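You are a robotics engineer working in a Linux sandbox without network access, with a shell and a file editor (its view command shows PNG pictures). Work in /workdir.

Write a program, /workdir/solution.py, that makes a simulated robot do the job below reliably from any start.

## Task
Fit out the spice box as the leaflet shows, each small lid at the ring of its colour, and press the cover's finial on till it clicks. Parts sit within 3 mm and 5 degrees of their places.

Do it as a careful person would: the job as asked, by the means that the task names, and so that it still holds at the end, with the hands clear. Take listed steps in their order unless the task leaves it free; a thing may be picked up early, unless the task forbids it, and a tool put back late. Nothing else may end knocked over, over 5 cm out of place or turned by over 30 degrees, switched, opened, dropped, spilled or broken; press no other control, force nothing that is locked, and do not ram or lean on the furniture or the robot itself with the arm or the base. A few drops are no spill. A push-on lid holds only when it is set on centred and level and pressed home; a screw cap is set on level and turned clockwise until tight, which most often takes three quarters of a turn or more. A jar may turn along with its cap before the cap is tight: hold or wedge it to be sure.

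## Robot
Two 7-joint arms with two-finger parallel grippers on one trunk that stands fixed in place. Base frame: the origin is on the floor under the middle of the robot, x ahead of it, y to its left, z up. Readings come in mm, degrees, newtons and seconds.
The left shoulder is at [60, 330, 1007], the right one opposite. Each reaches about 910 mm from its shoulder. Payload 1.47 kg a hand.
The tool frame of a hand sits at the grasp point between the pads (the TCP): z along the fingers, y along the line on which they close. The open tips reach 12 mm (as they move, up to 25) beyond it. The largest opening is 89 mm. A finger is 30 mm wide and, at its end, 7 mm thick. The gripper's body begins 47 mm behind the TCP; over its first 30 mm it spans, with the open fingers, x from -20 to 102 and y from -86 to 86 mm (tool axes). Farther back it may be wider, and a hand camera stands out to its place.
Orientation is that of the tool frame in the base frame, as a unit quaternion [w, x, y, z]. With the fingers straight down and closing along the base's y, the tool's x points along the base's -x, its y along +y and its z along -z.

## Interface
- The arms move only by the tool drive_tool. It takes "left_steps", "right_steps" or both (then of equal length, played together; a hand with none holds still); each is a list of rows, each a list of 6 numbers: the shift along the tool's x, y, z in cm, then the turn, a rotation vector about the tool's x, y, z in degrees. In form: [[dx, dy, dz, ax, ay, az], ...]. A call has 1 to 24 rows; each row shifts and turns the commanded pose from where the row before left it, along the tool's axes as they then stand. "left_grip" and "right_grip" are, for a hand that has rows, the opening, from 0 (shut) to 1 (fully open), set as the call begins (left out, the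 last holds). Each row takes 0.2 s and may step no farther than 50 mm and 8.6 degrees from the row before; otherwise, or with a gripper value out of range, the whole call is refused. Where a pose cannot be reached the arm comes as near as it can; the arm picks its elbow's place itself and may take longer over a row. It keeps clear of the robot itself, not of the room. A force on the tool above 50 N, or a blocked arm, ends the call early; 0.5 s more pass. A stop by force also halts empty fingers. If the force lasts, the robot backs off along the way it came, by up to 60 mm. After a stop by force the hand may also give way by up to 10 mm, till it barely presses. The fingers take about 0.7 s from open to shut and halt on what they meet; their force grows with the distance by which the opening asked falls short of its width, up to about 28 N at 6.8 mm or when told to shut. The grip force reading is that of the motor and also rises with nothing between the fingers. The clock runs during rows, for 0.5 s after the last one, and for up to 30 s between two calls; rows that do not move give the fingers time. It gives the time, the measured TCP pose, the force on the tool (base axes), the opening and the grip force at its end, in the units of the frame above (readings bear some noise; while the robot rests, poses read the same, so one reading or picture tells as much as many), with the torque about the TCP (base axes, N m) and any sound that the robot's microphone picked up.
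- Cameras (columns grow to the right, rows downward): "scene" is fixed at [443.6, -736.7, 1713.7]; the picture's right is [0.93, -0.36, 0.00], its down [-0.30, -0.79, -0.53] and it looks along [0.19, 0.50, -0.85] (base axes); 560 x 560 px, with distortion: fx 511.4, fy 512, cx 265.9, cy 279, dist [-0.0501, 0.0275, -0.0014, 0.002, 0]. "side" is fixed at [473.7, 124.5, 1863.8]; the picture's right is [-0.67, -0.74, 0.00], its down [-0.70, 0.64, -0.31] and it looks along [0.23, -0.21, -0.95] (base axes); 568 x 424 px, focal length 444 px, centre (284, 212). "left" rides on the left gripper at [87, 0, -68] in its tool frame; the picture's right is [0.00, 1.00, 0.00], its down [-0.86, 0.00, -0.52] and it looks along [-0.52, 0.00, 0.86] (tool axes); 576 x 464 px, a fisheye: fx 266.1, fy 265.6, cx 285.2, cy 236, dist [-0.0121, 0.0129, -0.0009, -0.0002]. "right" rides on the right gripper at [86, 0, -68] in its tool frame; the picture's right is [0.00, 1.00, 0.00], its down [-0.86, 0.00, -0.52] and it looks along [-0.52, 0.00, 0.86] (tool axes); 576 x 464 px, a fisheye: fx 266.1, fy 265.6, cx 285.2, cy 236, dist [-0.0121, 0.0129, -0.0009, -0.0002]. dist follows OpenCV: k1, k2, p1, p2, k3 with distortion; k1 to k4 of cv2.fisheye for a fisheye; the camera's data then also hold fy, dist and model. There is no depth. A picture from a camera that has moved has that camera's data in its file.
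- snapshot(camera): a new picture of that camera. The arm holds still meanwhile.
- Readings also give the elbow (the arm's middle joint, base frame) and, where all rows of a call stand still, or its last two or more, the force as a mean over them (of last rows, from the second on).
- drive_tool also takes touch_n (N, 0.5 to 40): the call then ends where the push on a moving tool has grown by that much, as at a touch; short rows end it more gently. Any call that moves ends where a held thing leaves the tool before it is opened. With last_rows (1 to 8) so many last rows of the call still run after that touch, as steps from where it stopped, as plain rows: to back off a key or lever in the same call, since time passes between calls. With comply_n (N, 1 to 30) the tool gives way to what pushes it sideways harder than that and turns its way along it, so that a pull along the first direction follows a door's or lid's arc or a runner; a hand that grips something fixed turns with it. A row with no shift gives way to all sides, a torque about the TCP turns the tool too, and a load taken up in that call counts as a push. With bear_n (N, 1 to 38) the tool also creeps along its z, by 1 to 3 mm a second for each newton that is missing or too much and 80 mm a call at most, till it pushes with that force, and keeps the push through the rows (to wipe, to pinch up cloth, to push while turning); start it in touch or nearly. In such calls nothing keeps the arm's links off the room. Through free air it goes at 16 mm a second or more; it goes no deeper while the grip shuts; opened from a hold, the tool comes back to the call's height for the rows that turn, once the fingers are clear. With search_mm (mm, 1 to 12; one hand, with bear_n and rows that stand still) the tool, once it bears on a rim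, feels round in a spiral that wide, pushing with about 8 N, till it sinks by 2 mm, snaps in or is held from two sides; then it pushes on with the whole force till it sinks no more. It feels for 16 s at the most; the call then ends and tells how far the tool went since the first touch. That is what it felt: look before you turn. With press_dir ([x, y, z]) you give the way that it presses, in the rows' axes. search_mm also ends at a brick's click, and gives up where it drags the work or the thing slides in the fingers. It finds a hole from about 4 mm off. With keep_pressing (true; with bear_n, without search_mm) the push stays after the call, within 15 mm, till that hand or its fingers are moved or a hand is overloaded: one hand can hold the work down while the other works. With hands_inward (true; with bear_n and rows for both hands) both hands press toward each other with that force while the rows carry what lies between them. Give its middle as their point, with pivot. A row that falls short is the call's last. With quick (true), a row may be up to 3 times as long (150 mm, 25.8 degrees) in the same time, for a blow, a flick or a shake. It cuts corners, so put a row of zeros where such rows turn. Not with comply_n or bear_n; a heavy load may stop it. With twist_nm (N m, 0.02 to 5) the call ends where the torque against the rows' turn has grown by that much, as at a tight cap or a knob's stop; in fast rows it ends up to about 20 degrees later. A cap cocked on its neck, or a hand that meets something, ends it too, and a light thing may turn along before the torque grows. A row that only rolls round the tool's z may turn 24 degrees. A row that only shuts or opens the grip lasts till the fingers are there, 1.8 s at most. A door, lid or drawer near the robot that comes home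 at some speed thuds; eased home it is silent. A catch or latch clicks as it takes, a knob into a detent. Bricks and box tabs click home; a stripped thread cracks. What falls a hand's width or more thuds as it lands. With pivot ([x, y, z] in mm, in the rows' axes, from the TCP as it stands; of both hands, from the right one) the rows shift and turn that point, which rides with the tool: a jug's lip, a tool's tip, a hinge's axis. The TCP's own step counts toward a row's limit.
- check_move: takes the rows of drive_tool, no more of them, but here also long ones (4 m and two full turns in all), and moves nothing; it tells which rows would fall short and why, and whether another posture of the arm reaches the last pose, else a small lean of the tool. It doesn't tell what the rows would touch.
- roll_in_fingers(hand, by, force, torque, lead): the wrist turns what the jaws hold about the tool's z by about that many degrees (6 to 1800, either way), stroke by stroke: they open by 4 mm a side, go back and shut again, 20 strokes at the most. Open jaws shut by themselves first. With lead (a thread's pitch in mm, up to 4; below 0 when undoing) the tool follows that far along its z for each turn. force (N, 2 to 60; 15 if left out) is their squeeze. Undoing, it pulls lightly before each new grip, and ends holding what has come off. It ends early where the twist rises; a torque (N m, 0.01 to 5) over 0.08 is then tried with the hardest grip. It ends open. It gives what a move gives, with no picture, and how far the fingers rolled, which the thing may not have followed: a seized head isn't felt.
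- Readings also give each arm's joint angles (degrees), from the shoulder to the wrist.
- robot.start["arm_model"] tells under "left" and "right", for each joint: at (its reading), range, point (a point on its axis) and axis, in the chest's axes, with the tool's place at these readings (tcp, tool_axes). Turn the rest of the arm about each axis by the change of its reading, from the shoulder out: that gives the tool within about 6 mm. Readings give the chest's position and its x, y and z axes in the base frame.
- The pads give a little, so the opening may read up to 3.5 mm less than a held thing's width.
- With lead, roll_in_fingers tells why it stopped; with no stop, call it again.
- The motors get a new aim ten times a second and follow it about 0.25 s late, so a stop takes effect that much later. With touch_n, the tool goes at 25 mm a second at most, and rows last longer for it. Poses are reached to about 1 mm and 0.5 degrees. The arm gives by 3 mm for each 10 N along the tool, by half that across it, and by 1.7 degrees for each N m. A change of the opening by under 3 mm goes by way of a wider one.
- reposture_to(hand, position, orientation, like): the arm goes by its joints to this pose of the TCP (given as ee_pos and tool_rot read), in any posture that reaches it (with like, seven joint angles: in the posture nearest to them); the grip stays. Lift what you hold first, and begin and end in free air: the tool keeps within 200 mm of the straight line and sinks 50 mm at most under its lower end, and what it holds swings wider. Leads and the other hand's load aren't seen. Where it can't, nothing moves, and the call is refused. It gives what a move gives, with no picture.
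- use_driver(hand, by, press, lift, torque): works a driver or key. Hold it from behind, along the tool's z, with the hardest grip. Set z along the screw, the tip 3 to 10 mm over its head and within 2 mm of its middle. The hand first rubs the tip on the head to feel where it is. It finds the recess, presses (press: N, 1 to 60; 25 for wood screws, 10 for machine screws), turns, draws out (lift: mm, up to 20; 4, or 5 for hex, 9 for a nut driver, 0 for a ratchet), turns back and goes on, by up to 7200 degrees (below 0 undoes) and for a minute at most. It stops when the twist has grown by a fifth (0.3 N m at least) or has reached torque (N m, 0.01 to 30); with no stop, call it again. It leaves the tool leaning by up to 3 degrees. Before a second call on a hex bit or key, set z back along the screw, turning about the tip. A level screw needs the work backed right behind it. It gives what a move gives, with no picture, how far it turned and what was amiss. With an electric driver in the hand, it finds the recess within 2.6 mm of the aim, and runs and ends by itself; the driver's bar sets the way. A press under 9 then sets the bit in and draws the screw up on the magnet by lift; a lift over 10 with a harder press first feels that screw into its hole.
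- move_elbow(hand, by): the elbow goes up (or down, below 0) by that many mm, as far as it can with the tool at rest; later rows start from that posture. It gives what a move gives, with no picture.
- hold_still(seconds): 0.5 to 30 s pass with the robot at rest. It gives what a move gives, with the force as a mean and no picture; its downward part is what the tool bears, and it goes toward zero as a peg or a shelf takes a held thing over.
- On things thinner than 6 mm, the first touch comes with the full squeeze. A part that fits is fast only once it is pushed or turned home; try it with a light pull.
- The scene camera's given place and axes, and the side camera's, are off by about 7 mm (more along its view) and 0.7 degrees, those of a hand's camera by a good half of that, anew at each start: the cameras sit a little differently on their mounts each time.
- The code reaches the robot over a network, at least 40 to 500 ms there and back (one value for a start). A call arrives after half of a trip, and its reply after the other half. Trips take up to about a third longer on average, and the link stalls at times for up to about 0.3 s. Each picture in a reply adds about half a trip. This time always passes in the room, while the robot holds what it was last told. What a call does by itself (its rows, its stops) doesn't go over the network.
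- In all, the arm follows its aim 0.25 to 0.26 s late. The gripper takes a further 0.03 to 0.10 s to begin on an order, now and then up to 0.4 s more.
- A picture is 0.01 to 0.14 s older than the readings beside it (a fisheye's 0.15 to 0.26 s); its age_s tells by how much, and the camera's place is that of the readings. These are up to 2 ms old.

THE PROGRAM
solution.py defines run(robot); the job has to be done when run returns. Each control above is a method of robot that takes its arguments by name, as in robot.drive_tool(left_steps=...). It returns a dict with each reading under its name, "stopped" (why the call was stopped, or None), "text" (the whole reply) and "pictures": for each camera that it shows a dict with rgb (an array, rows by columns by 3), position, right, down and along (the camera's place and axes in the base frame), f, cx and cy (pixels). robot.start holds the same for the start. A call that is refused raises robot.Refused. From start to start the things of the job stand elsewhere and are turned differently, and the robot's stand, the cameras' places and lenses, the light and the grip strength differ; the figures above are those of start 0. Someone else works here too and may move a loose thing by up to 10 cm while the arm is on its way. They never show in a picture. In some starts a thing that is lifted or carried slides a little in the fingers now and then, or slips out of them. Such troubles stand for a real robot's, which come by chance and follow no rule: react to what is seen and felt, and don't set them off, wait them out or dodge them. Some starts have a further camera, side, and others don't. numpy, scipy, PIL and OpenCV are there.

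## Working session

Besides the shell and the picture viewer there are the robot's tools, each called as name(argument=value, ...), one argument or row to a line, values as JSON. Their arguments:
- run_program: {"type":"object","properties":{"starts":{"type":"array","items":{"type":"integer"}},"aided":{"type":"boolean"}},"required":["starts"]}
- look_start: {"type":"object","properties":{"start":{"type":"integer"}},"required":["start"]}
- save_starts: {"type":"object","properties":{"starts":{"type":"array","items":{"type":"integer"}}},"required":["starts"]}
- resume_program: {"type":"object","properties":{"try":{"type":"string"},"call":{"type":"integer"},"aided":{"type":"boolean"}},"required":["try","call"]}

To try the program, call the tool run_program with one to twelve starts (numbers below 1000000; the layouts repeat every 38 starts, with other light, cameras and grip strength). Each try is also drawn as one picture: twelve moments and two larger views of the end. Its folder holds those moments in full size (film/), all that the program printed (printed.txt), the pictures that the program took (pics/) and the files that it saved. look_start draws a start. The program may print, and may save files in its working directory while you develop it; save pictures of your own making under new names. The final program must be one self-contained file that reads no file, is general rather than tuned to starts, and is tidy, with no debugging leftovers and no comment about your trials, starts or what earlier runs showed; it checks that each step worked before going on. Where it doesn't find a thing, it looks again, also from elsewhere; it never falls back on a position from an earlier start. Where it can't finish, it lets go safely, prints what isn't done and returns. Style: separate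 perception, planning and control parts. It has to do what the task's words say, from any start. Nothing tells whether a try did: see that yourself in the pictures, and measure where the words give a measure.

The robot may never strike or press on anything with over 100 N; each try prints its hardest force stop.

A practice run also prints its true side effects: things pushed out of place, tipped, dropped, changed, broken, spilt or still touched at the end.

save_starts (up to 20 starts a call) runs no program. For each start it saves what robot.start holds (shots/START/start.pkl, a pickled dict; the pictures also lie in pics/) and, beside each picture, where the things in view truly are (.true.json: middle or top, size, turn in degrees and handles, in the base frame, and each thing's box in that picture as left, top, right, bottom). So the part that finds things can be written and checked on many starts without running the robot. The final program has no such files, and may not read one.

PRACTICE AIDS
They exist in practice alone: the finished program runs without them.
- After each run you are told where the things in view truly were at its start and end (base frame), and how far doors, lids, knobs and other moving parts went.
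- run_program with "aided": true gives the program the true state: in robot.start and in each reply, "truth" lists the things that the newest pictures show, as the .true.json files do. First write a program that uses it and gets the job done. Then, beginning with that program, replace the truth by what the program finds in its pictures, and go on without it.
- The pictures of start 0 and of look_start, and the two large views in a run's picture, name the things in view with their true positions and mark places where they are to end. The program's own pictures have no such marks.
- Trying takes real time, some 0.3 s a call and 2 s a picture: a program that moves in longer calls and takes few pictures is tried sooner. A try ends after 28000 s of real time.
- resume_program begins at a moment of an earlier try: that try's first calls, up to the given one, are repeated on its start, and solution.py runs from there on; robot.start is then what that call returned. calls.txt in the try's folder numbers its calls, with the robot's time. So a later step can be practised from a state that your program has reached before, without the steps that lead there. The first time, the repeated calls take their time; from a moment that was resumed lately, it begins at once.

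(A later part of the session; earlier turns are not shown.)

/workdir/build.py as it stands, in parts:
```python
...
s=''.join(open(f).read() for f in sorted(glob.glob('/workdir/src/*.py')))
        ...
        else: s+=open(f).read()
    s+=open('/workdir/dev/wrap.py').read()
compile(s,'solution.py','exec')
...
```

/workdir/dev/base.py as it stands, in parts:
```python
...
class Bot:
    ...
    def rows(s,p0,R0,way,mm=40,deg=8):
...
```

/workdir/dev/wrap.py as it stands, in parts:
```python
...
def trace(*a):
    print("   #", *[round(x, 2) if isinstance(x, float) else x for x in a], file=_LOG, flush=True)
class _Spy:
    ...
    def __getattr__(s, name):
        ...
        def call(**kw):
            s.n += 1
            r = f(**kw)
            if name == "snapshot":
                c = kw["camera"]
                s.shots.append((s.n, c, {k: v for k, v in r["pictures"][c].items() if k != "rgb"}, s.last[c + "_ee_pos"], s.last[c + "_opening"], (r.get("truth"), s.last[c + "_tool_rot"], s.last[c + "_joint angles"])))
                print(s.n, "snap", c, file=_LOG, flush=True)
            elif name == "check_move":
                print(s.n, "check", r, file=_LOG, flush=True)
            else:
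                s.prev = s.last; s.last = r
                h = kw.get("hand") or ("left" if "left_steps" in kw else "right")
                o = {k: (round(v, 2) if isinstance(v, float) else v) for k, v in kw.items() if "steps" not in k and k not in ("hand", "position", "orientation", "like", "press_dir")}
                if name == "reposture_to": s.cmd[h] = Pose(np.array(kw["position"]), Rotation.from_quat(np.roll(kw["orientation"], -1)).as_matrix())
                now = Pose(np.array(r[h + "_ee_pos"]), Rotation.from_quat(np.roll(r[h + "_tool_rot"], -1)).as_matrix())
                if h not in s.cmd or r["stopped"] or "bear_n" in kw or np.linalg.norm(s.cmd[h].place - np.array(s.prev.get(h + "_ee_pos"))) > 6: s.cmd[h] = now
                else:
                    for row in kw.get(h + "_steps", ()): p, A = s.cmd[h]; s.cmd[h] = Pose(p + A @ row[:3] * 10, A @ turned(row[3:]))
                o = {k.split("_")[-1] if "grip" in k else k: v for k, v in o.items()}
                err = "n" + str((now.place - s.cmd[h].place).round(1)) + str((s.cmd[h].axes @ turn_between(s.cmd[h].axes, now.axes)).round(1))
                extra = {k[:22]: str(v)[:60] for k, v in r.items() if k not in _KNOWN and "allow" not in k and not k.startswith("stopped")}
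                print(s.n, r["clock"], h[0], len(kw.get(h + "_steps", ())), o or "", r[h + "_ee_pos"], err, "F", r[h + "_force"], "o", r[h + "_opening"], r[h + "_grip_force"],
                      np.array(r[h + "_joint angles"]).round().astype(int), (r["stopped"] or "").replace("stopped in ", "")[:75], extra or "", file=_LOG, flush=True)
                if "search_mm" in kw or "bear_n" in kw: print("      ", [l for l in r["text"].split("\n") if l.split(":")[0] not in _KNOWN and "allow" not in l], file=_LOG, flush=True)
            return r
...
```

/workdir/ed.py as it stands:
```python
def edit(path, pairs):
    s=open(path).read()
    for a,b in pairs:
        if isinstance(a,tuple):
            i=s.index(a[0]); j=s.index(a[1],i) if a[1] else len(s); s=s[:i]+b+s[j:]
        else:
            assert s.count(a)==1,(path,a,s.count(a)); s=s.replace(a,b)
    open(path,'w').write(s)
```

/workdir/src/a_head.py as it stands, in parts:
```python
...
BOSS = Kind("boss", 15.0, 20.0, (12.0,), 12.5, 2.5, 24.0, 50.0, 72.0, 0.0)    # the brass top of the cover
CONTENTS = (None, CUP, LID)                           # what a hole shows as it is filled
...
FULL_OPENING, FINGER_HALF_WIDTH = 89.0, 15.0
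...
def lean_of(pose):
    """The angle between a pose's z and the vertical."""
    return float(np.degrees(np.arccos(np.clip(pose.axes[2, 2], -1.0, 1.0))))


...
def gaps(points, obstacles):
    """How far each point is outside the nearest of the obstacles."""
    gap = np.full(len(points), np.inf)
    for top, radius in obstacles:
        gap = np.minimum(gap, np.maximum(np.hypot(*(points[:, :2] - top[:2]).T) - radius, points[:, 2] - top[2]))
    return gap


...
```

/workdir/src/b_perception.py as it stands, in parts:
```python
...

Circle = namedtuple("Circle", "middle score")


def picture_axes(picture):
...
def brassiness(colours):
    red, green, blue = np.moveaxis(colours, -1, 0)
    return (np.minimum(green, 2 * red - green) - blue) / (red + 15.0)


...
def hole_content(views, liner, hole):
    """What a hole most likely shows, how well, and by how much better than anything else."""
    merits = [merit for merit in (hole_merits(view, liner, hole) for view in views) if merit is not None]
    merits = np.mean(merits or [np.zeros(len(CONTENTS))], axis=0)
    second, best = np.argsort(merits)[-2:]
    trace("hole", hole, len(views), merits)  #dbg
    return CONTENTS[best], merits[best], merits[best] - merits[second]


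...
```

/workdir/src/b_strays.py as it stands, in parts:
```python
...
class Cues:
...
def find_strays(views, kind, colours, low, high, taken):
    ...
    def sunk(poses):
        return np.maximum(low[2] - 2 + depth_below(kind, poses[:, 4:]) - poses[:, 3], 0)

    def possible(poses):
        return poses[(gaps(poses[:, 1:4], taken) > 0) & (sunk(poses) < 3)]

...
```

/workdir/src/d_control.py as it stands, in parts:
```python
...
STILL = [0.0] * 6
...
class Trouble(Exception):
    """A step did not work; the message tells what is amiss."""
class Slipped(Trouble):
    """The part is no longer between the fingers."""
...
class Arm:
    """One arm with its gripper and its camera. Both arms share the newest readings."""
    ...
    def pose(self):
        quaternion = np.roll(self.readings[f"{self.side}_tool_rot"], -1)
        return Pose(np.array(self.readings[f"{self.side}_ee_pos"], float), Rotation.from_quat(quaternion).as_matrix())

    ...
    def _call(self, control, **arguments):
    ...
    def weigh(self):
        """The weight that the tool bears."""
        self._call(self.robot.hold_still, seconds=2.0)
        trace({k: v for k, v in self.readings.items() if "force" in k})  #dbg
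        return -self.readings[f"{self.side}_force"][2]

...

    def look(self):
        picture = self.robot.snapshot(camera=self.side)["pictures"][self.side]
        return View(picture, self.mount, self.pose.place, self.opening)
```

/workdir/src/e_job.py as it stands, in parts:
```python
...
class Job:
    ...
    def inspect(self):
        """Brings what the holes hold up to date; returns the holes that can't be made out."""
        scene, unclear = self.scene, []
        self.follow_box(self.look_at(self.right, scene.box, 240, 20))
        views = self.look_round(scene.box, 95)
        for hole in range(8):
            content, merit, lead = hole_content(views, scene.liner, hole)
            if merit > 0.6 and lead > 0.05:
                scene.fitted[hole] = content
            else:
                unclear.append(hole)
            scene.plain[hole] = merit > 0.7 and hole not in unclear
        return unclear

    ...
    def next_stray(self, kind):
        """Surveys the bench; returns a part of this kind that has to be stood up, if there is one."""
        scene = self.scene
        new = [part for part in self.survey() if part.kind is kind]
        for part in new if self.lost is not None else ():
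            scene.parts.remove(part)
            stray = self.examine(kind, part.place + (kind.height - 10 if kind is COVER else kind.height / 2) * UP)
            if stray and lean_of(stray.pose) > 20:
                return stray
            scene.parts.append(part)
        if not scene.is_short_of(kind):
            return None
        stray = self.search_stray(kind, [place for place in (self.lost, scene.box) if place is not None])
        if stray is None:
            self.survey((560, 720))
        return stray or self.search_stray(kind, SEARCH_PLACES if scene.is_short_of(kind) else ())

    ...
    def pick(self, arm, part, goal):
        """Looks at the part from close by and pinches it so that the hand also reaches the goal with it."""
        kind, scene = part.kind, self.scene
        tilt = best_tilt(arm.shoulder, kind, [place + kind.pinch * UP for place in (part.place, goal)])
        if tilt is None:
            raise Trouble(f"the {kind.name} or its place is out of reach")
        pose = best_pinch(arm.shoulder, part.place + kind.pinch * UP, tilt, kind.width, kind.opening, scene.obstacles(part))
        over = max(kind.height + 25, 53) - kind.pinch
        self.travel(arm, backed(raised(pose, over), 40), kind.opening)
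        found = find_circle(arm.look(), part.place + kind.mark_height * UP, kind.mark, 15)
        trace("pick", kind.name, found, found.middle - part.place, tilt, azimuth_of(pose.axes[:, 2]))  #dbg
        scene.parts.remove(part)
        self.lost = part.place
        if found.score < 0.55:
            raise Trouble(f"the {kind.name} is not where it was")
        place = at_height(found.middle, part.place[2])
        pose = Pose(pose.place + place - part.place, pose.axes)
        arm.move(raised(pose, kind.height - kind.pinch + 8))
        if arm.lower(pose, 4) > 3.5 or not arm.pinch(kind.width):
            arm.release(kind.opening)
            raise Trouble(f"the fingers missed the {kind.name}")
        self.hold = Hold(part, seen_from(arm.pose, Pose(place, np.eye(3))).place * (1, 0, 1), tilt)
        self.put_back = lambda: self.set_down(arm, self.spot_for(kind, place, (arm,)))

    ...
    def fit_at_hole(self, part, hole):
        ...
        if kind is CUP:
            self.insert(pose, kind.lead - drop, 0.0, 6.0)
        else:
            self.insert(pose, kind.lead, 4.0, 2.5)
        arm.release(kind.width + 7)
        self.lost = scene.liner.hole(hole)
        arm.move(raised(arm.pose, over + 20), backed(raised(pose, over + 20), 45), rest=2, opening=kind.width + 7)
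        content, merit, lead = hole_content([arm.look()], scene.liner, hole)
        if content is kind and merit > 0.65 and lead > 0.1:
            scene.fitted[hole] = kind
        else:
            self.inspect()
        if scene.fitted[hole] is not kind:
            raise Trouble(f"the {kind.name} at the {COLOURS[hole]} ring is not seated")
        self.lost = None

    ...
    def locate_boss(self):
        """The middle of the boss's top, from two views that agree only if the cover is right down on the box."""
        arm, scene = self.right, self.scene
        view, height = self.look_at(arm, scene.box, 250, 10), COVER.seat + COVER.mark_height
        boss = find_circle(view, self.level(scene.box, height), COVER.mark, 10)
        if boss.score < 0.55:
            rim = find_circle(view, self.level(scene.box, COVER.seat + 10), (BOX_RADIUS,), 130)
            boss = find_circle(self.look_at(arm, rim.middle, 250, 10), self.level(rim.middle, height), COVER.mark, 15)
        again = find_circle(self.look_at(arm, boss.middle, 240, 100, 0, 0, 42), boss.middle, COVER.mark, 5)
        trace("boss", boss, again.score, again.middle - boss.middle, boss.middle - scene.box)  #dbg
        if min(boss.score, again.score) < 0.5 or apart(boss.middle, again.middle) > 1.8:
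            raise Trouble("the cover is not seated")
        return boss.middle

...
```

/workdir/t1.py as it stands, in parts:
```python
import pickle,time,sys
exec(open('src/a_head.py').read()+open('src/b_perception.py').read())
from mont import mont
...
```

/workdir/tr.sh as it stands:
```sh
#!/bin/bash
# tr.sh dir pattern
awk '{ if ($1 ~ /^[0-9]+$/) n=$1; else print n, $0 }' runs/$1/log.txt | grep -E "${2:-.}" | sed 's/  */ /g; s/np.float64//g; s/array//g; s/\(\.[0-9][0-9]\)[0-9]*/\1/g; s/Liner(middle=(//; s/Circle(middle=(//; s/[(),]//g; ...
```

run_program(
  starts=[5,1],
  aided=true,
)

```text
start 5: the program ran to its end; ended at 142 s after 84 calls; force stops 0; side effects: none; picture: runs/025_start5/film.png
truly, at the start (base frame, mm): spice box middle [770.0, -153.0, 755.0], turned -91.0 degrees; wooden liner middle [805.0, 124.0, 748.0], turned -65.0 degrees; spice cup middle [567.0, 237.0, 758.0], turned -75.0 degrees; white cup lid middle [669.0, -369.0, 753.0], turned -99.0 degrees; spice cup middle [588.0, 162.0, 758.0], turned -104.0 degrees; red cup lid middle [583.0, -466.0, 753.0], turned -58.0 degrees; spice cup middle [585.0, 86.0, 758.0], turned -95.0 degrees; orange cup lid middle [710.0, -589.0, 753.0], turned -84.0 degrees; spice cup middle [588.0, 15.0, 758.0], turned -100.0 degrees; yellow cup lid middle [591.0, -252.0, 753.0], turned -56.0 degrees; spice cup middle [644.0, 246.0, 758.0], turned -70.0 degrees; green cup lid middle [666.0, -486.0, 753.0], turned -105.0 degrees; spice cup middle [662.0, 158.0, 758.0], turned -90.0 degrees; blue cup lid middle [637.0, -569.0, 753.0], turned -77.0 degrees; spice cup middle [657.0, 73.0, 758.0], turned -86.0 degrees; purple cup lid middle [577.0, -353.0, 753.0], turned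 -70.0 degrees
truly, at the end (base frame, mm): spice box middle [770.0, -153.0, 755.0], turned -91.0 degrees; wooden liner middle [805.0, 124.0, 748.0], turned -65.0 degrees; spice cup middle [567.0, 237.0, 758.0], turned -75.0 degrees; white cup lid middle [669.0, -369.0, 753.0], turned -99.0 degrees; spice cup middle [588.0, 162.0, 758.0], turned -104.0 degrees; red cup lid middle [583.0, -466.0, 753.0], turned -58.0 degrees; spice cup middle [585.0, 86.0, 758.0], turned -95.0 degrees; orange cup lid middle [710.0, -589.0, 753.0], turned -84.0 degrees; spice cup middle [588.0, 15.0, 758.0], turned -100.0 degrees; yellow cup lid middle [591.0, -252.0, 753.0], turned -56.0 degrees; spice cup middle [644.0, 246.0, 758.0], turned -70.0 degrees; green cup lid middle [666.0, -486.0, 753.0], turned -105.0 degrees; spice cup middle [662.0, 158.0, 758.0], turned -90.0 degrees; blue cup lid middle [637.0, -569.0, 753.0], turned -77.0 degrees; spice cup middle [657.0, 73.0, 758.0], turned -86.0 degrees; purple cup lid middle [577.0, -353.0, 753.0], turned -70.0 degrees
[-0.17  0.1 ] [ 0.03 -0.1  -0.1 ] [0. 0. 0.] [-24.  15.]
[0.06 0.23] [ 0.03  0.09 -0.1 ] [-0.15 -0.05  0.09] [-29.  36.]
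[0.16 0.35] [ 0.15 -0.09  0.01] [ 0.19  0.11 -0.16] [-50. -18.]
[ 0.62 -0.25] [0.26 0.81 0.36] [0.01 0.11 0.01] [-60.  -3.]
[0.3  0.21] [ 0.18 -0.08 -0.24] [0. 0. 0.] [-64. -20.]
[-0.06  0.1 ] [ 0.12  0.07 -0.04] [0. 0. 0.] [-49.  42.]
   [ 3.45 -1.65 -1.01  0.07  0.14 -0.04] [805.06 124.53 756.42] 1.24
   [ 4.58 -0.63 -0.32 -0.28 -0.13 -0.05] [805.16 124.43 756.13] 0.32
[0.01 0.02] [ 0.08 -0.03  0.05] [0. 0. 0.] [-64.  28.]
[-0.02 -0.02] [ 0.09  0.09 -0.18] [0. 0. 0.] [-0. 32.]
[-0.08  0.23] [ 0.15 -0.09  0.01] [0. 0. 0.] [-10. -16.]
[-0.86 -0.07] [-0.19  0.12  0.1 ] [ 0.11 -0.01  0.04] [-29.  -6.]
[ 0.3  -0.02] [ 0.15  0.   -0.13] [0. 0. 0.] [-41. -17.]
[-0.21  0.24] [ 0.18  0.07 -0.12] [0. 0. 0.] [-40.  39.]
   [ 4.49 -0.5  -0.65 -0.15 -0.24 -0.03] [805.37 124.56 756.56] 0.4
   [ 4.48 -1.08 -0.72 -0.16 -0.08 -0.03] [805.35 124.61 756.46] 0.19
[-0.   -0.07] [-0.06  0.12 -0.04] [0. 0. 0.] [-53.  22.]
[ 0.08 -0.02] [ 0.06 -0.   -0.08] [0. 0. 0.] [-56.  45.]
[ 0.35 -0.12] [ 0.01 -0.2   0.01] [0. 0. 0.] [-36. -18.]
[-0.16 -0.04] [ 0.15  0.1  -0.13] [0. 0. 0.] [-52.  -4.]
[-0.03 -0.03] [0. 0. 0.] [0. 0. 0.] [-58. -19.]
[-0.13  0.38] [ 0.18  0.07 -0.12] [0. 0. 0.] [-46.  40.]
   [ 3.98 -0.47  0.46 -0.28 -0.14  0.  ] [805.19 124.37 754.91] 0.29
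   [ 4.4  -0.85  0.33 -0.32 -0.08 -0.  ] [805.35 124.48 755.33] 0.3
real 191 cpu 51 clock 142.2 calls 84

start 1: the program ran to its end; ended at 148 s after 84 calls; force stops 0; side effects: none; picture: runs/025_start1/film.png
truly, at the start (base frame, mm): spice box middle [770.0, -150.0, 755.0], turned -90.0 degrees; wooden liner middle [845.0, 168.0, 748.0], turned -77.0 degrees; spice cup middle [600.0, 281.0, 758.0], turned -93.0 degrees; white cup lid middle [658.0, -382.0, 753.0], turned -87.0 degrees; spice cup middle [590.0, 199.0, 758.0], turned -107.0 degrees; red cup lid middle [577.0, -466.0, 753.0], turned -78.0 degrees; spice cup middle [595.0, 91.0, 758.0], turned -78.0 degrees; orange cup lid middle [702.0, -580.0, 753.0], turned -74.0 degrees; spice cup middle [587.0, -54.0, 758.0], turned -115.0 degrees; yellow cup lid middle [571.0, -325.0, 753.0], turned -87.0 degrees; spice cup middle [688.0, 294.0, 758.0], turned -89.0 degrees; green cup lid middle [650.0, -469.0, 753.0], turned -91.0 degrees; spice cup middle [683.0, 182.0, 758.0], turned -100.0 degrees; blue cup lid middle [626.0, -572.0, 753.0], turned -91.0 degrees; spice cup middle [670.0, 80.0, 758.0], turned -94.0 degrees; purple cup lid middle [589.0, -395.0, 753.0], turned -88.0 degrees
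truly, at the end (base frame, mm): spice box middle [770.0, -150.0, 755.0], turned -90.0 degrees; wooden liner middle [845.0, 168.0, 748.0], turned -77.0 degrees; spice cup middle [600.0, 281.0, 758.0], turned -93.0 degrees; white cup lid middle [658.0, -382.0, 753.0], turned -87.0 degrees; spice cup middle [590.0, 199.0, 758.0], turned -107.0 degrees; red cup lid middle [577.0, -466.0, 753.0], turned -78.0 degrees; spice cup middle [595.0, 91.0, 758.0], turned -78.0 degrees; orange cup lid middle [702.0, -580.0, 753.0], turned -74.0 degrees; spice cup middle [587.0, -54.0, 758.0], turned -115.0 degrees; yellow cup lid middle [571.0, -325.0, 753.0], turned -87.0 degrees; spice cup middle [688.0, 294.0, 758.0], turned -89.0 degrees; green cup lid middle [650.0, -469.0, 753.0], turned -91.0 degrees; spice cup middle [683.0, 182.0, 758.0], turned -100.0 degrees; blue cup lid middle [626.0, -572.0, 753.0], turned -91.0 degrees; spice cup middle [670.0, 80.0, 758.0], turned -94.0 degrees; purple cup lid middle [589.0, -395.0, 753.0], turned -88.0 degrees
[-0.07 -0.07] [0. 0. 0.] [0. 0. 0.] [-22.  18.]
[-0.02  0.18] [ 0.14  0.09 -0.27] [0. 0. 0.] [-26.  40.]
[-0.21  0.11] [ 0.12  0.21 -0.01] [0. 0. 0.] [-45. -12.]
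[ 0.7  -0.03] [-0.01 -0.12  0.13] [0. 0. 0.] [-51.  -1.]
[ 0.24 -0.14] [ 0.04 -0.09 -0.11] [0. 0. 0.] [-56. -12.]
[ 0.36 -0.28] [-0.   -0.07 -0.12] [ 0.01 -0.03 -0.04] [-42.  45.]
   [-1.58 -1.29  0.6   0.17  0.21  0.29] [845.05 167.88 756.72] 0.67
   [-1.72 -0.77  0.52  0.16  0.08  0.29] [844.85 167.78 756.74] 0.31
[-0.03  0.2 ] [ 0.19 -0.02 -0.12] [0. 0. 0.] [-55.  28.]
[-0.01  0.05] [ 0.06 -0.   -0.08] [0. 0. 0.] [-57.  51.]
[0.05 0.15] [0.14 0.01 0.01] [0. 0. 0.] [-22. -12.]
[ 0.04 -0.04] [-0.13 -0.    0.15] [0. 0. 0.] [-35.  -3.]
[0.24 0.  ] [ 0.14 -0.22 -0.15] [0. 0. 0.] [-43. -12.]
[-0.04  0.08] [ 0.11 -0.   -0.16] [0. 0. 0.] [-37.  43.]
   [-2.   -1.05  1.21  0.18  0.1   0.31] [845.24 167.97 755.96] 0.33
   [-2.04 -0.93  1.08  0.24  0.07  0.3 ] [845.3  167.94 756.18] 0.22
[-0.02 -0.05] [0. 0. 0.] [0. 0. 0.] [-50.  25.]
[0.04 0.26] [ 0.22  0.13 -0.21] [0. 0. 0.] [-53.  49.]
[0.11 0.11] [ 0.08 -0.1  -0.06] [0. 0. 0.] [-22. -12.]
[-0.71 -0.09] [-0.01  0.39  0.13] [0. 0. 0.] [-36.  -3.]
[0.18 0.01] [ 0.04 -0.09 -0.1 ] [0. 0. 0.] [-43. -12.]
[-0.06  0.21] [ 0.17 -0.07 -0.12] [ 0.1  -0.04  0.03] [-36.  44.]
   [-2.56 -0.61  0.98  0.27 -0.01  0.36] [844.86 167.81 756.05] 0.28
   [-2.21 -0.76  1.19  0.19  0.04  0.38] [845.   167.77 755.98] 0.21
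real 200 cpu 50 clock 147.3 calls 84
```

```bash
cd /workdir && cat > t16.py <<'E'
import re,glob,collections,numpy as np
S=collections.defaultdict(list)
for f in sorted(glob.glob('runs/019*/log.txt')+glob.glob('runs/024*/log.txt')):
    for l in open(f):
        m=re.search(r'# pick (\w+) .*?score=([-\d.]+)',l)
        if m: S[m.group(1)].append(round(float(m.group(2)),2))
for k,v in S.items(): print(k,len(v),sorted(v)[:14],np.median(v))
E
python3 t16.py; for s in 3 4 5 28; do ./tr.sh 024_start$s '^[0-9]+ +# hole' | awk '{printf "%s:%s/%s%s %s %s  ", $1,$3,$4,$5,$6,$7} END {print ""}' | cut -c1-1500; done
```

```text
cup 87 [0.06, 0.09, 0.12, 0.66, 0.66, 0.69, 0.7, 0.7, 0.72, 0.72, 0.72, 0.73, 0.73, 0.74] 0.79
lid 61 [0.75, 0.76, 0.76, 0.77, 0.78, 0.78, 0.8, 0.81, 0.81, 0.81, 0.81, 0.82, 0.82, 0.84] 0.86
cover 8 [0.53, 0.57, 0.6, 0.61, 0.65, 0.68, 0.68, 0.71] 0.63
finial 6 [0.7, 0.71, 0.73, 0.77, 0.78, 0.78] 0.75
69:0/4[0.64 -0.08 -0.05]  69:1/4[0.73 0.03 0.13]  69:2/4[0.73 0.11 -0.51]  69:3/4[0.65 0.3 -0.51]  69:4/4[0.67 0.2 -0.83]  69:5/4[0.63 0.09 -0.88]  69:6/4[0.5 -0.02 -0.67]  69:7/4[0.78 0.07 -0.61]  94:0/1[0.54 0.88 0.05]  110:6/1[0.47 0.89 0.65]  124:1/1[0.6 0.83 -0.09]  145:5/1[0.54 0.74 -0.65]  159:0/4[0.24 0.76 -0.46]  159:1/4[0.36 0.91 -0.41]  159:2/4[0.69 0.1 -0.5]  159:3/4[0.64 0.29 -0.52]  159:4/4[0.68 0.2 -0.85]  159:5/4[0.36 0.59 -0.91]  159:6/4[0.24 0.61 0.34]  159:7/4[0.78 0.08 -0.55]  203:7/1[0.65 0.58 0.19]  213:0/4[0.23 0.77 -0.43]  213:1/4[0.34 0.9 -0.48]  213:2/4[0.68 0.09 -0.51]  213:3/4[0.64 0.3 -0.59]  213:4/4[0.67 0.17 -0.88]  213:5/4[0.28 0.6 -0.94]  213:6/4[0.23 0.62 0.32]  213:7/4[0.48 0.76 -0.01]  226:2/1[0.63 0.72 -0.27]  236:0/4[0.22 0.73 -0.52]  236:1/4[0.32 0.88 -0.4]  236:2/4[0.42 0.89 -0.58]  236:3/4[0.62 0.26 -0.65]  236:4/4[0.66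 0.18 -0.92]  236:5/4[0.28 0.58 -1.02]  236:6/4[0.24 0.59 0.32]  236:7/4[0.47 0.73 0.05]  252:4/1[0.56 0.8 -0.48]  266:3/1[0.44 0.81 -0.22]  276:0/4[0.22 0.75 -0.52]  276:1/4[0.32 0.89 -0.54]  276:2/4[0.4 0.89 -0.67]  276:3/4[0.22 0.93 -0.2]  276:4/4[0.35 0.78 -0.67]  276:5/4[0.22 0.59 -0.94]  276:6/4[0.26 0.6 0.29]  276:7/4[0.47 0.74 -0.02]  302:0/1[0.37 0.66 0.84]  319:6/1[0.44 0.53 0.85]  337:1/1[0.58 0.57 0.87]  353:5/1[0.48 0.66 0.83]  367:7/1[0.61 0.56 0.76]  383:2/1[0.56 0.39 0.85]  396:4/1[0.48 0.55 0.87]  408:3/1[0.5 0.47 0.85]  433:0/4[0.17 0.56 0.81]  433:1/4[0.3 0.49 0.77]  433:2/4[0.39 0.48 0.79]  433:3/4[0.
69:0/4[0.66 -0.05 -0.04]  69:1/4[0.69 0.1 0.13]  69:2/4[0.7 0.1 -0.14]  69:3/4[0.68 0.28 -0.4]  69:4/4[0.71 0.19 -1.02]  69:5/4[0.69 0.09 -0.9]  69:6/4[0.55 0.02 -0.95]  69:7/4[0.78 0.08 -0.65]  97:0/1[0.53 0.93 0.5]  109:6/1[0.42 1.02 0.32]  124:1/1[0.63 0.94 0.75]  139:5/1[0.55 0.9 -0.26]  156:7/1[0.68 0.7 0.18]  166:0/4[0.22 1.02 0.4]  166:1/4[0.36 1.03 0.49]  166:2/4[0.7 0.11 -0.14]  166:3/4[0.68 0.3 -0.35]  166:4/4[0.7 0.16 -1.03]  166:5/4[0.33 0.83 -0.46]  166:6/4[0.29 0.98 0.42]  166:7/4[0.51 0.86 0.19]  179:2/1[0.6 0.81 0.35]  198:4/1[0.62 0.9 -0.4]  225:0/4[0.2 1.02 0.43]  225:1/4[0.31 1.03 0.53]  225:2/4[0.42 0.92 0.29]  225:3/4[0.65 0.25 -0.38]  225:4/4[0.39 0.81 -0.44]  225:5/4[0.29 0.83 -0.46]  225:6/4[0.28 0.99 0.46]  225:7/4[0.5 0.86 0.16]  261:3/1[0.49 0.92 0.11]  271:0/4[0.23 1.01 0.41]  271:1/4[0.32 1.04 0.51]  271:2/4[0.4 0.93 0.24]  271:3/4[0.33 1.05 0.17]  271:4/4[0.38 0.82 -0.47]  271:5/4[0.31 0.82 -0.43]  271:6/4[0.27 0.99 0.42]  271:7/4[0.49 0.86 0.19]  297:0/1[0.35 0.47 0.88]  312:6/1[0.35 0.51 0.89]  328:1/1[0.53 0.46 0.85]  342:5/1[0.56 0.57 0.86]  358:7/1[0.58 0.29 0.85]  371:2/1[0.62 0.55 0.82]  387:4/1[0.54 0.57 0.89]  400:3/1[0.51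 0.54 0.87]  422:0/4[0.12 0.48 0.77]  422:1/4[0.28 0.52 0.81]  422:2/4[0.36 0.55 0.81]  422:3/4[0.32 0.56 0.83]  422:4/4[0.36 0.57 0.82]  422:5/4[0.18 0.48 0.75]  422:6/4[0.24 0.51 0.82]  422:7/4[0.42 0.41 0.82]  
111:0/4[0.68 -0.07 -0.01]  111:1/4[0.73 0.13 0.1]  111:2/4[0.71 0.16 -0.52]  111:3/4[0.67 0.3 -0.63]  111:4/4[0.75 0.31 -0.82]  111:5/4[0.69 0.14 -0.9]  111:6/4[0.56 0.03 -0.76]  111:7/4[0.78 0.05 -0.59]  137:0/1[0.57 0.91 0.1]  151:6/1[0.38 0.92 0.72]  164:1/1[0.59 0.87 0.05]  178:5/1[0.62 0.79 -0.47]  193:7/1[0.67 0.66 0.46]  203:0/4[0.23 0.92 -0.42]  203:1/4[0.37 0.98 -0.34]  203:2/4[0.72 0.15 -0.52]  203:3/4[0.68 0.32 -0.67]  203:4/4[0.72 0.19 -0.95]  203:5/4[0.38 0.73 -0.85]  203:6/4[0.3 0.82 0.35]  203:7/4[0.5 0.82 0.06]  224:2/1[0.55 0.74 -0.24]  245:4/1[0.61 0.83 -0.47]  259:3/1[0.49 0.87 -0.26]  269:0/4[0.19 0.9 -0.41]  269:1/4[0.25 0.92 -0.5]  269:2/4[0.34 0.74 -0.75]  269:3/4[0.36 0.92 -0.24]  269:4/4[0.41 0.85 -0.67]  269:5/4[0.26 0.78 -0.87]  269:6/4[0.23 0.78 0.38]  269:7/4[0.46 0.72 -0.01]  297:0/1[0.54 0.68 0.89]  314:6/1[0.35 0.61 0.83]  331:1/1[0.62 0.55 0.87]  347:5/1[0.49 0.72 0.82]  363:7/1[0.6 0.51 0.83]  378:2/1[0.61 0.64 0.84]  394:4/1[0.6 0.59 0.86]  412:3/1[0.37 0.53 0.85]  434:0/4[0.1 0.5 0.77]  434:1/4[0.27 0.4 0.76]  434:2/4[0.37 0.57 0.8]  434:3/4[0.28 0.47 0.8]  434:4/4[0.25 0.55 0.79]  434:5/4[0.24 0.47 0.69]  434:6/4[0.25 0.44 0.77]  434:7/4[0.36 0.41 0.79]  
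71:0/4[0.68 -0.05 -0.02]  71:1/4[0.74 0.07 0.16]  71:2/4[0.73 0.11 -0.43]  71:3/4[0.69 0.33 -0.54]  71:4/4[0.7 0.2 -0.99]  71:5/4[0.66 0.13 -0.88]  71:6/4[0.57 -0.03 -0.88]  71:7/4[0.77 0.05 -0.61]  96:0/1[0.56 0.82 -0.15]  109:6/1[0.49 0.86 0.52]  123:1/1[0.57 0.87 -0.07]  140:5/1[0.57 0.72 -0.52]  156:7/1[0.67 0.74 0.41]  166:0/4[0.26 0.94 -0.39]  166:1/4[0.38 0.92 -0.49]  166:2/4[0.7 0.13 -0.45]  166:3/4[0.66 0.34 -0.52]  166:4/4[0.7 0.19 -0.94]  166:5/4[0.35 0.72 -0.84]  166:6/4[0.3 0.81 0.32]  166:7/4[0.49 0.83 0.02]  179:2/1[0.67 0.77 -0.32]  196:4/1[0.55 0.82 -0.62]  216:3/1[0.46 0.86 -0.18]  226:0/4[0.2 0.9 -0.42]  226:1/4[0.34 0.93 -0.49]  226:2/4[0.42 0.92 -0.63]  226:3/4[0.26 0.95 -0.34]  226:4/4[0.28 0.83 -0.68]  226:5/4[0.26 0.71 -0.8]  226:6/4[0.24 0.81 0.3]  226:7/4[0.47 0.82 0.07]  254:0/1[0.51 0.51 0.82]  267:6/1[0.39 0.54 0.82]  282:1/1[0.61 0.6 0.85]  299:5/1[0.43 0.71 0.83]  316:7/1[0.59 0.46 0.82]  332:2/1[0.6 0.48 0.84]  348:4/1[0.44 0.56 0.85]  364:3/1[0.53 0.76 0.85]  374:0/4[0.16 0.55 0.82]  374:1/4[0.29 0.54 0.77]  374:2/4[0.41 0.53 0.78]  374:3/4[0.31 0.71 0.79]  374:4/4[0.29 0.49 0.81]  374:5/4[0.21 0.44 0.71]  374:6/4[0.24 0.41 0.65]  374:7/4[0.39 0.48 0.76]  396:0/4[0.18 0.71 0.82]  396:1/4[0.3 0.54 0.78]  396:2/4[0.42 0.47 0.81]  396:3/4[0.34 0.67 0.81]  396:4/4[0.31 0.45 0.79]  396:5/4[0.24 0.46 0.74]  396:6/4[0.25 0.47 0.66]  396:7/4[0.4 0.37 0.8]  432:0/4[0.15 0.62 0.81]  432:1/4[0.29 0.51 0.78]  432:2/4[0.41 0.5 0.8]  432:3/4[0.27 0.63 0.81]
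```

```bash
cd /workdir && cat > /tmp/e1.py <<'E'
from ed import edit
edit('src/d_control.py',[
('''        trace({k: v for k, v in self.readings.items() if "force" in k})  #dbg
        return -self.readings[f"{self.side}_force"][2]''','''        return -self.readings[f"{self.side}_mean force"][2]'''),
('''    def look(self):
''','''    def look(self):
        """A picture of the hand's camera, once the arm has settled."""
        self._call(self.robot.hold_still, seconds=0.9)
'''),
])
edit('src/b_perception.py',[
('''    red, green, blue = np.moveaxis(colours, -1, 0)''','''    red, green, blue = np.moveaxis(np.maximum(colours, 0.0), -1, 0)'''),
('''    """What a hole most likely shows, how well, and by how much better than anything else."""''','''    """What a hole most likely shows, how much better than need be, and how much better than anything else."""'''),
('''    return CONTENTS[best], merits[best], merits[best] - merits[second]''','''    return CONTENTS[best], merits[best] - LEAST_MERITS[best], merits[best] - merits[second]'''),
('''Circle = namedtuple("Circle", "middle score")
''','''Circle = namedtuple("Circle", "middle score")
LEAST_MERITS = (0.45, 0.5, 0.6)                       # how well each of CONTENTS has to show
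'''),
])
edit('src/b_strays.py',[
('''        return poses[(gaps(poses[:, 1:4], taken) > 0) & (sunk(poses) < 3)]''','''        mirrored = (kind is BOSS) & (poses[:, 6] < 0.7)          # the boss's image in the cover
        return poses[(gaps(poses[:, 1:4], taken) > 0) & (sunk(poses) < 3) & ~mirrored]'''),
])
edit('src/e_job.py',[
('''            if merit > 0.6 and lead > 0.05:''','''            if merit > 0 and lead > 0.05:'''),
('''merit > 0.7 and hole not in unclear''','''merit > 0.08 and hole not in unclear'''),
('''        if content is kind and merit > 0.65 and lead > 0.1:''','''        if content is kind and merit > 0.15 and lead > 0.1:'''),
('''            if stray and lean_of(stray.pose) > 20:''','''            if stray and (lean_of(stray.pose) > 10 or stray.pose.place[2] > scene.bench + 4):'''),
('''        if found.score < 0.55:
            raise Trouble(f"the {kind.name} is not where''','''        if found.score < 0.45:
            raise Trouble(f"the {kind.name} is not where'''),
('''        if boss.score < 0.55:
            rim =''','''        if boss.score < 0.45:
            rim ='''),
('''min(boss.score, again.score) < 0.5 or''','''min(boss.score, again.score) < 0.45 or'''),
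('''        if boss.score < 0.55:
            raise Trouble("the cover's pin''','''        if boss.score < 0.45:
            raise Trouble("the cover's pin'''),
])
edit('dev/wrap.py',[('''            elif name == "check_move":''','''            elif name == "hold_still" and kw["seconds"] < 1: s.last = r
            elif name == "check_move":''')])
E
python3 /tmp/e1.py; cat > dev/drop.py <<'E'


# ---- development: drops made on purpose ----
_RATES = {"cup": 0.012, "lid": 0.012, "cover": 0.04, "finial": 0.04, "liner": 0.02}
_plain_drive, _state = Arm._drive, {}
def _dropping_drive(self, rows, **options):
    if "rng" not in _state:
        _state["rng"] = np.random.default_rng(int(abs(sum(self.readings["left_ee_pos"])) * 10) + _SEED); _state["n"] = {}
    if self.load and len(rows) > 2 and "touch_n" not in options:
        name = "liner" if self.load > 52 else "cup" if self.load > 40 else "lid" if self.load < 18 else "finial" if _state["job"].scene.covered else "cover"
        hits = np.nonzero(_state["rng"].random(len(rows)) < _RATES[name] / (1 + 2 * _state["n"].get(name, 0) * (name not in ("cup", "lid"))))[0]
        if len(hits) and hits[0] > 0:
            k = int(hits[0]); _state["n"][name] = _state["n"].get(name, 0) + 1
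            stopped = _plain_drive(self, rows[:k], **options)
            if stopped: return stopped
            width, self.load = self.load, None
            _plain_drive(self, rows[k:k + 2], **{f"{self.side}_grip": min((width + 14) / FULL_OPENING, 1)})
            _plain_drive(self, [STILL], **{f"{self.side}_grip": 0.0})
            trace("DROP", name, self.pose.place, self.opening)
            if self.opening < width - 5: raise Slipped(self.pose.place)
            self.load = width
            return _plain_drive(self, rows[k + 2:] + [STILL], **options)
    return _plain_drive(self, rows, **options)
Arm._drive = _dropping_drive
_plain_init = Job.__init__
def _init(self, robot):
    _plain_init(self, robot); _state["job"] = self
Job.__init__ = _init
_SEED = 0
E
python3 build.py dev/drop.py
```

```text
1840 lines
```

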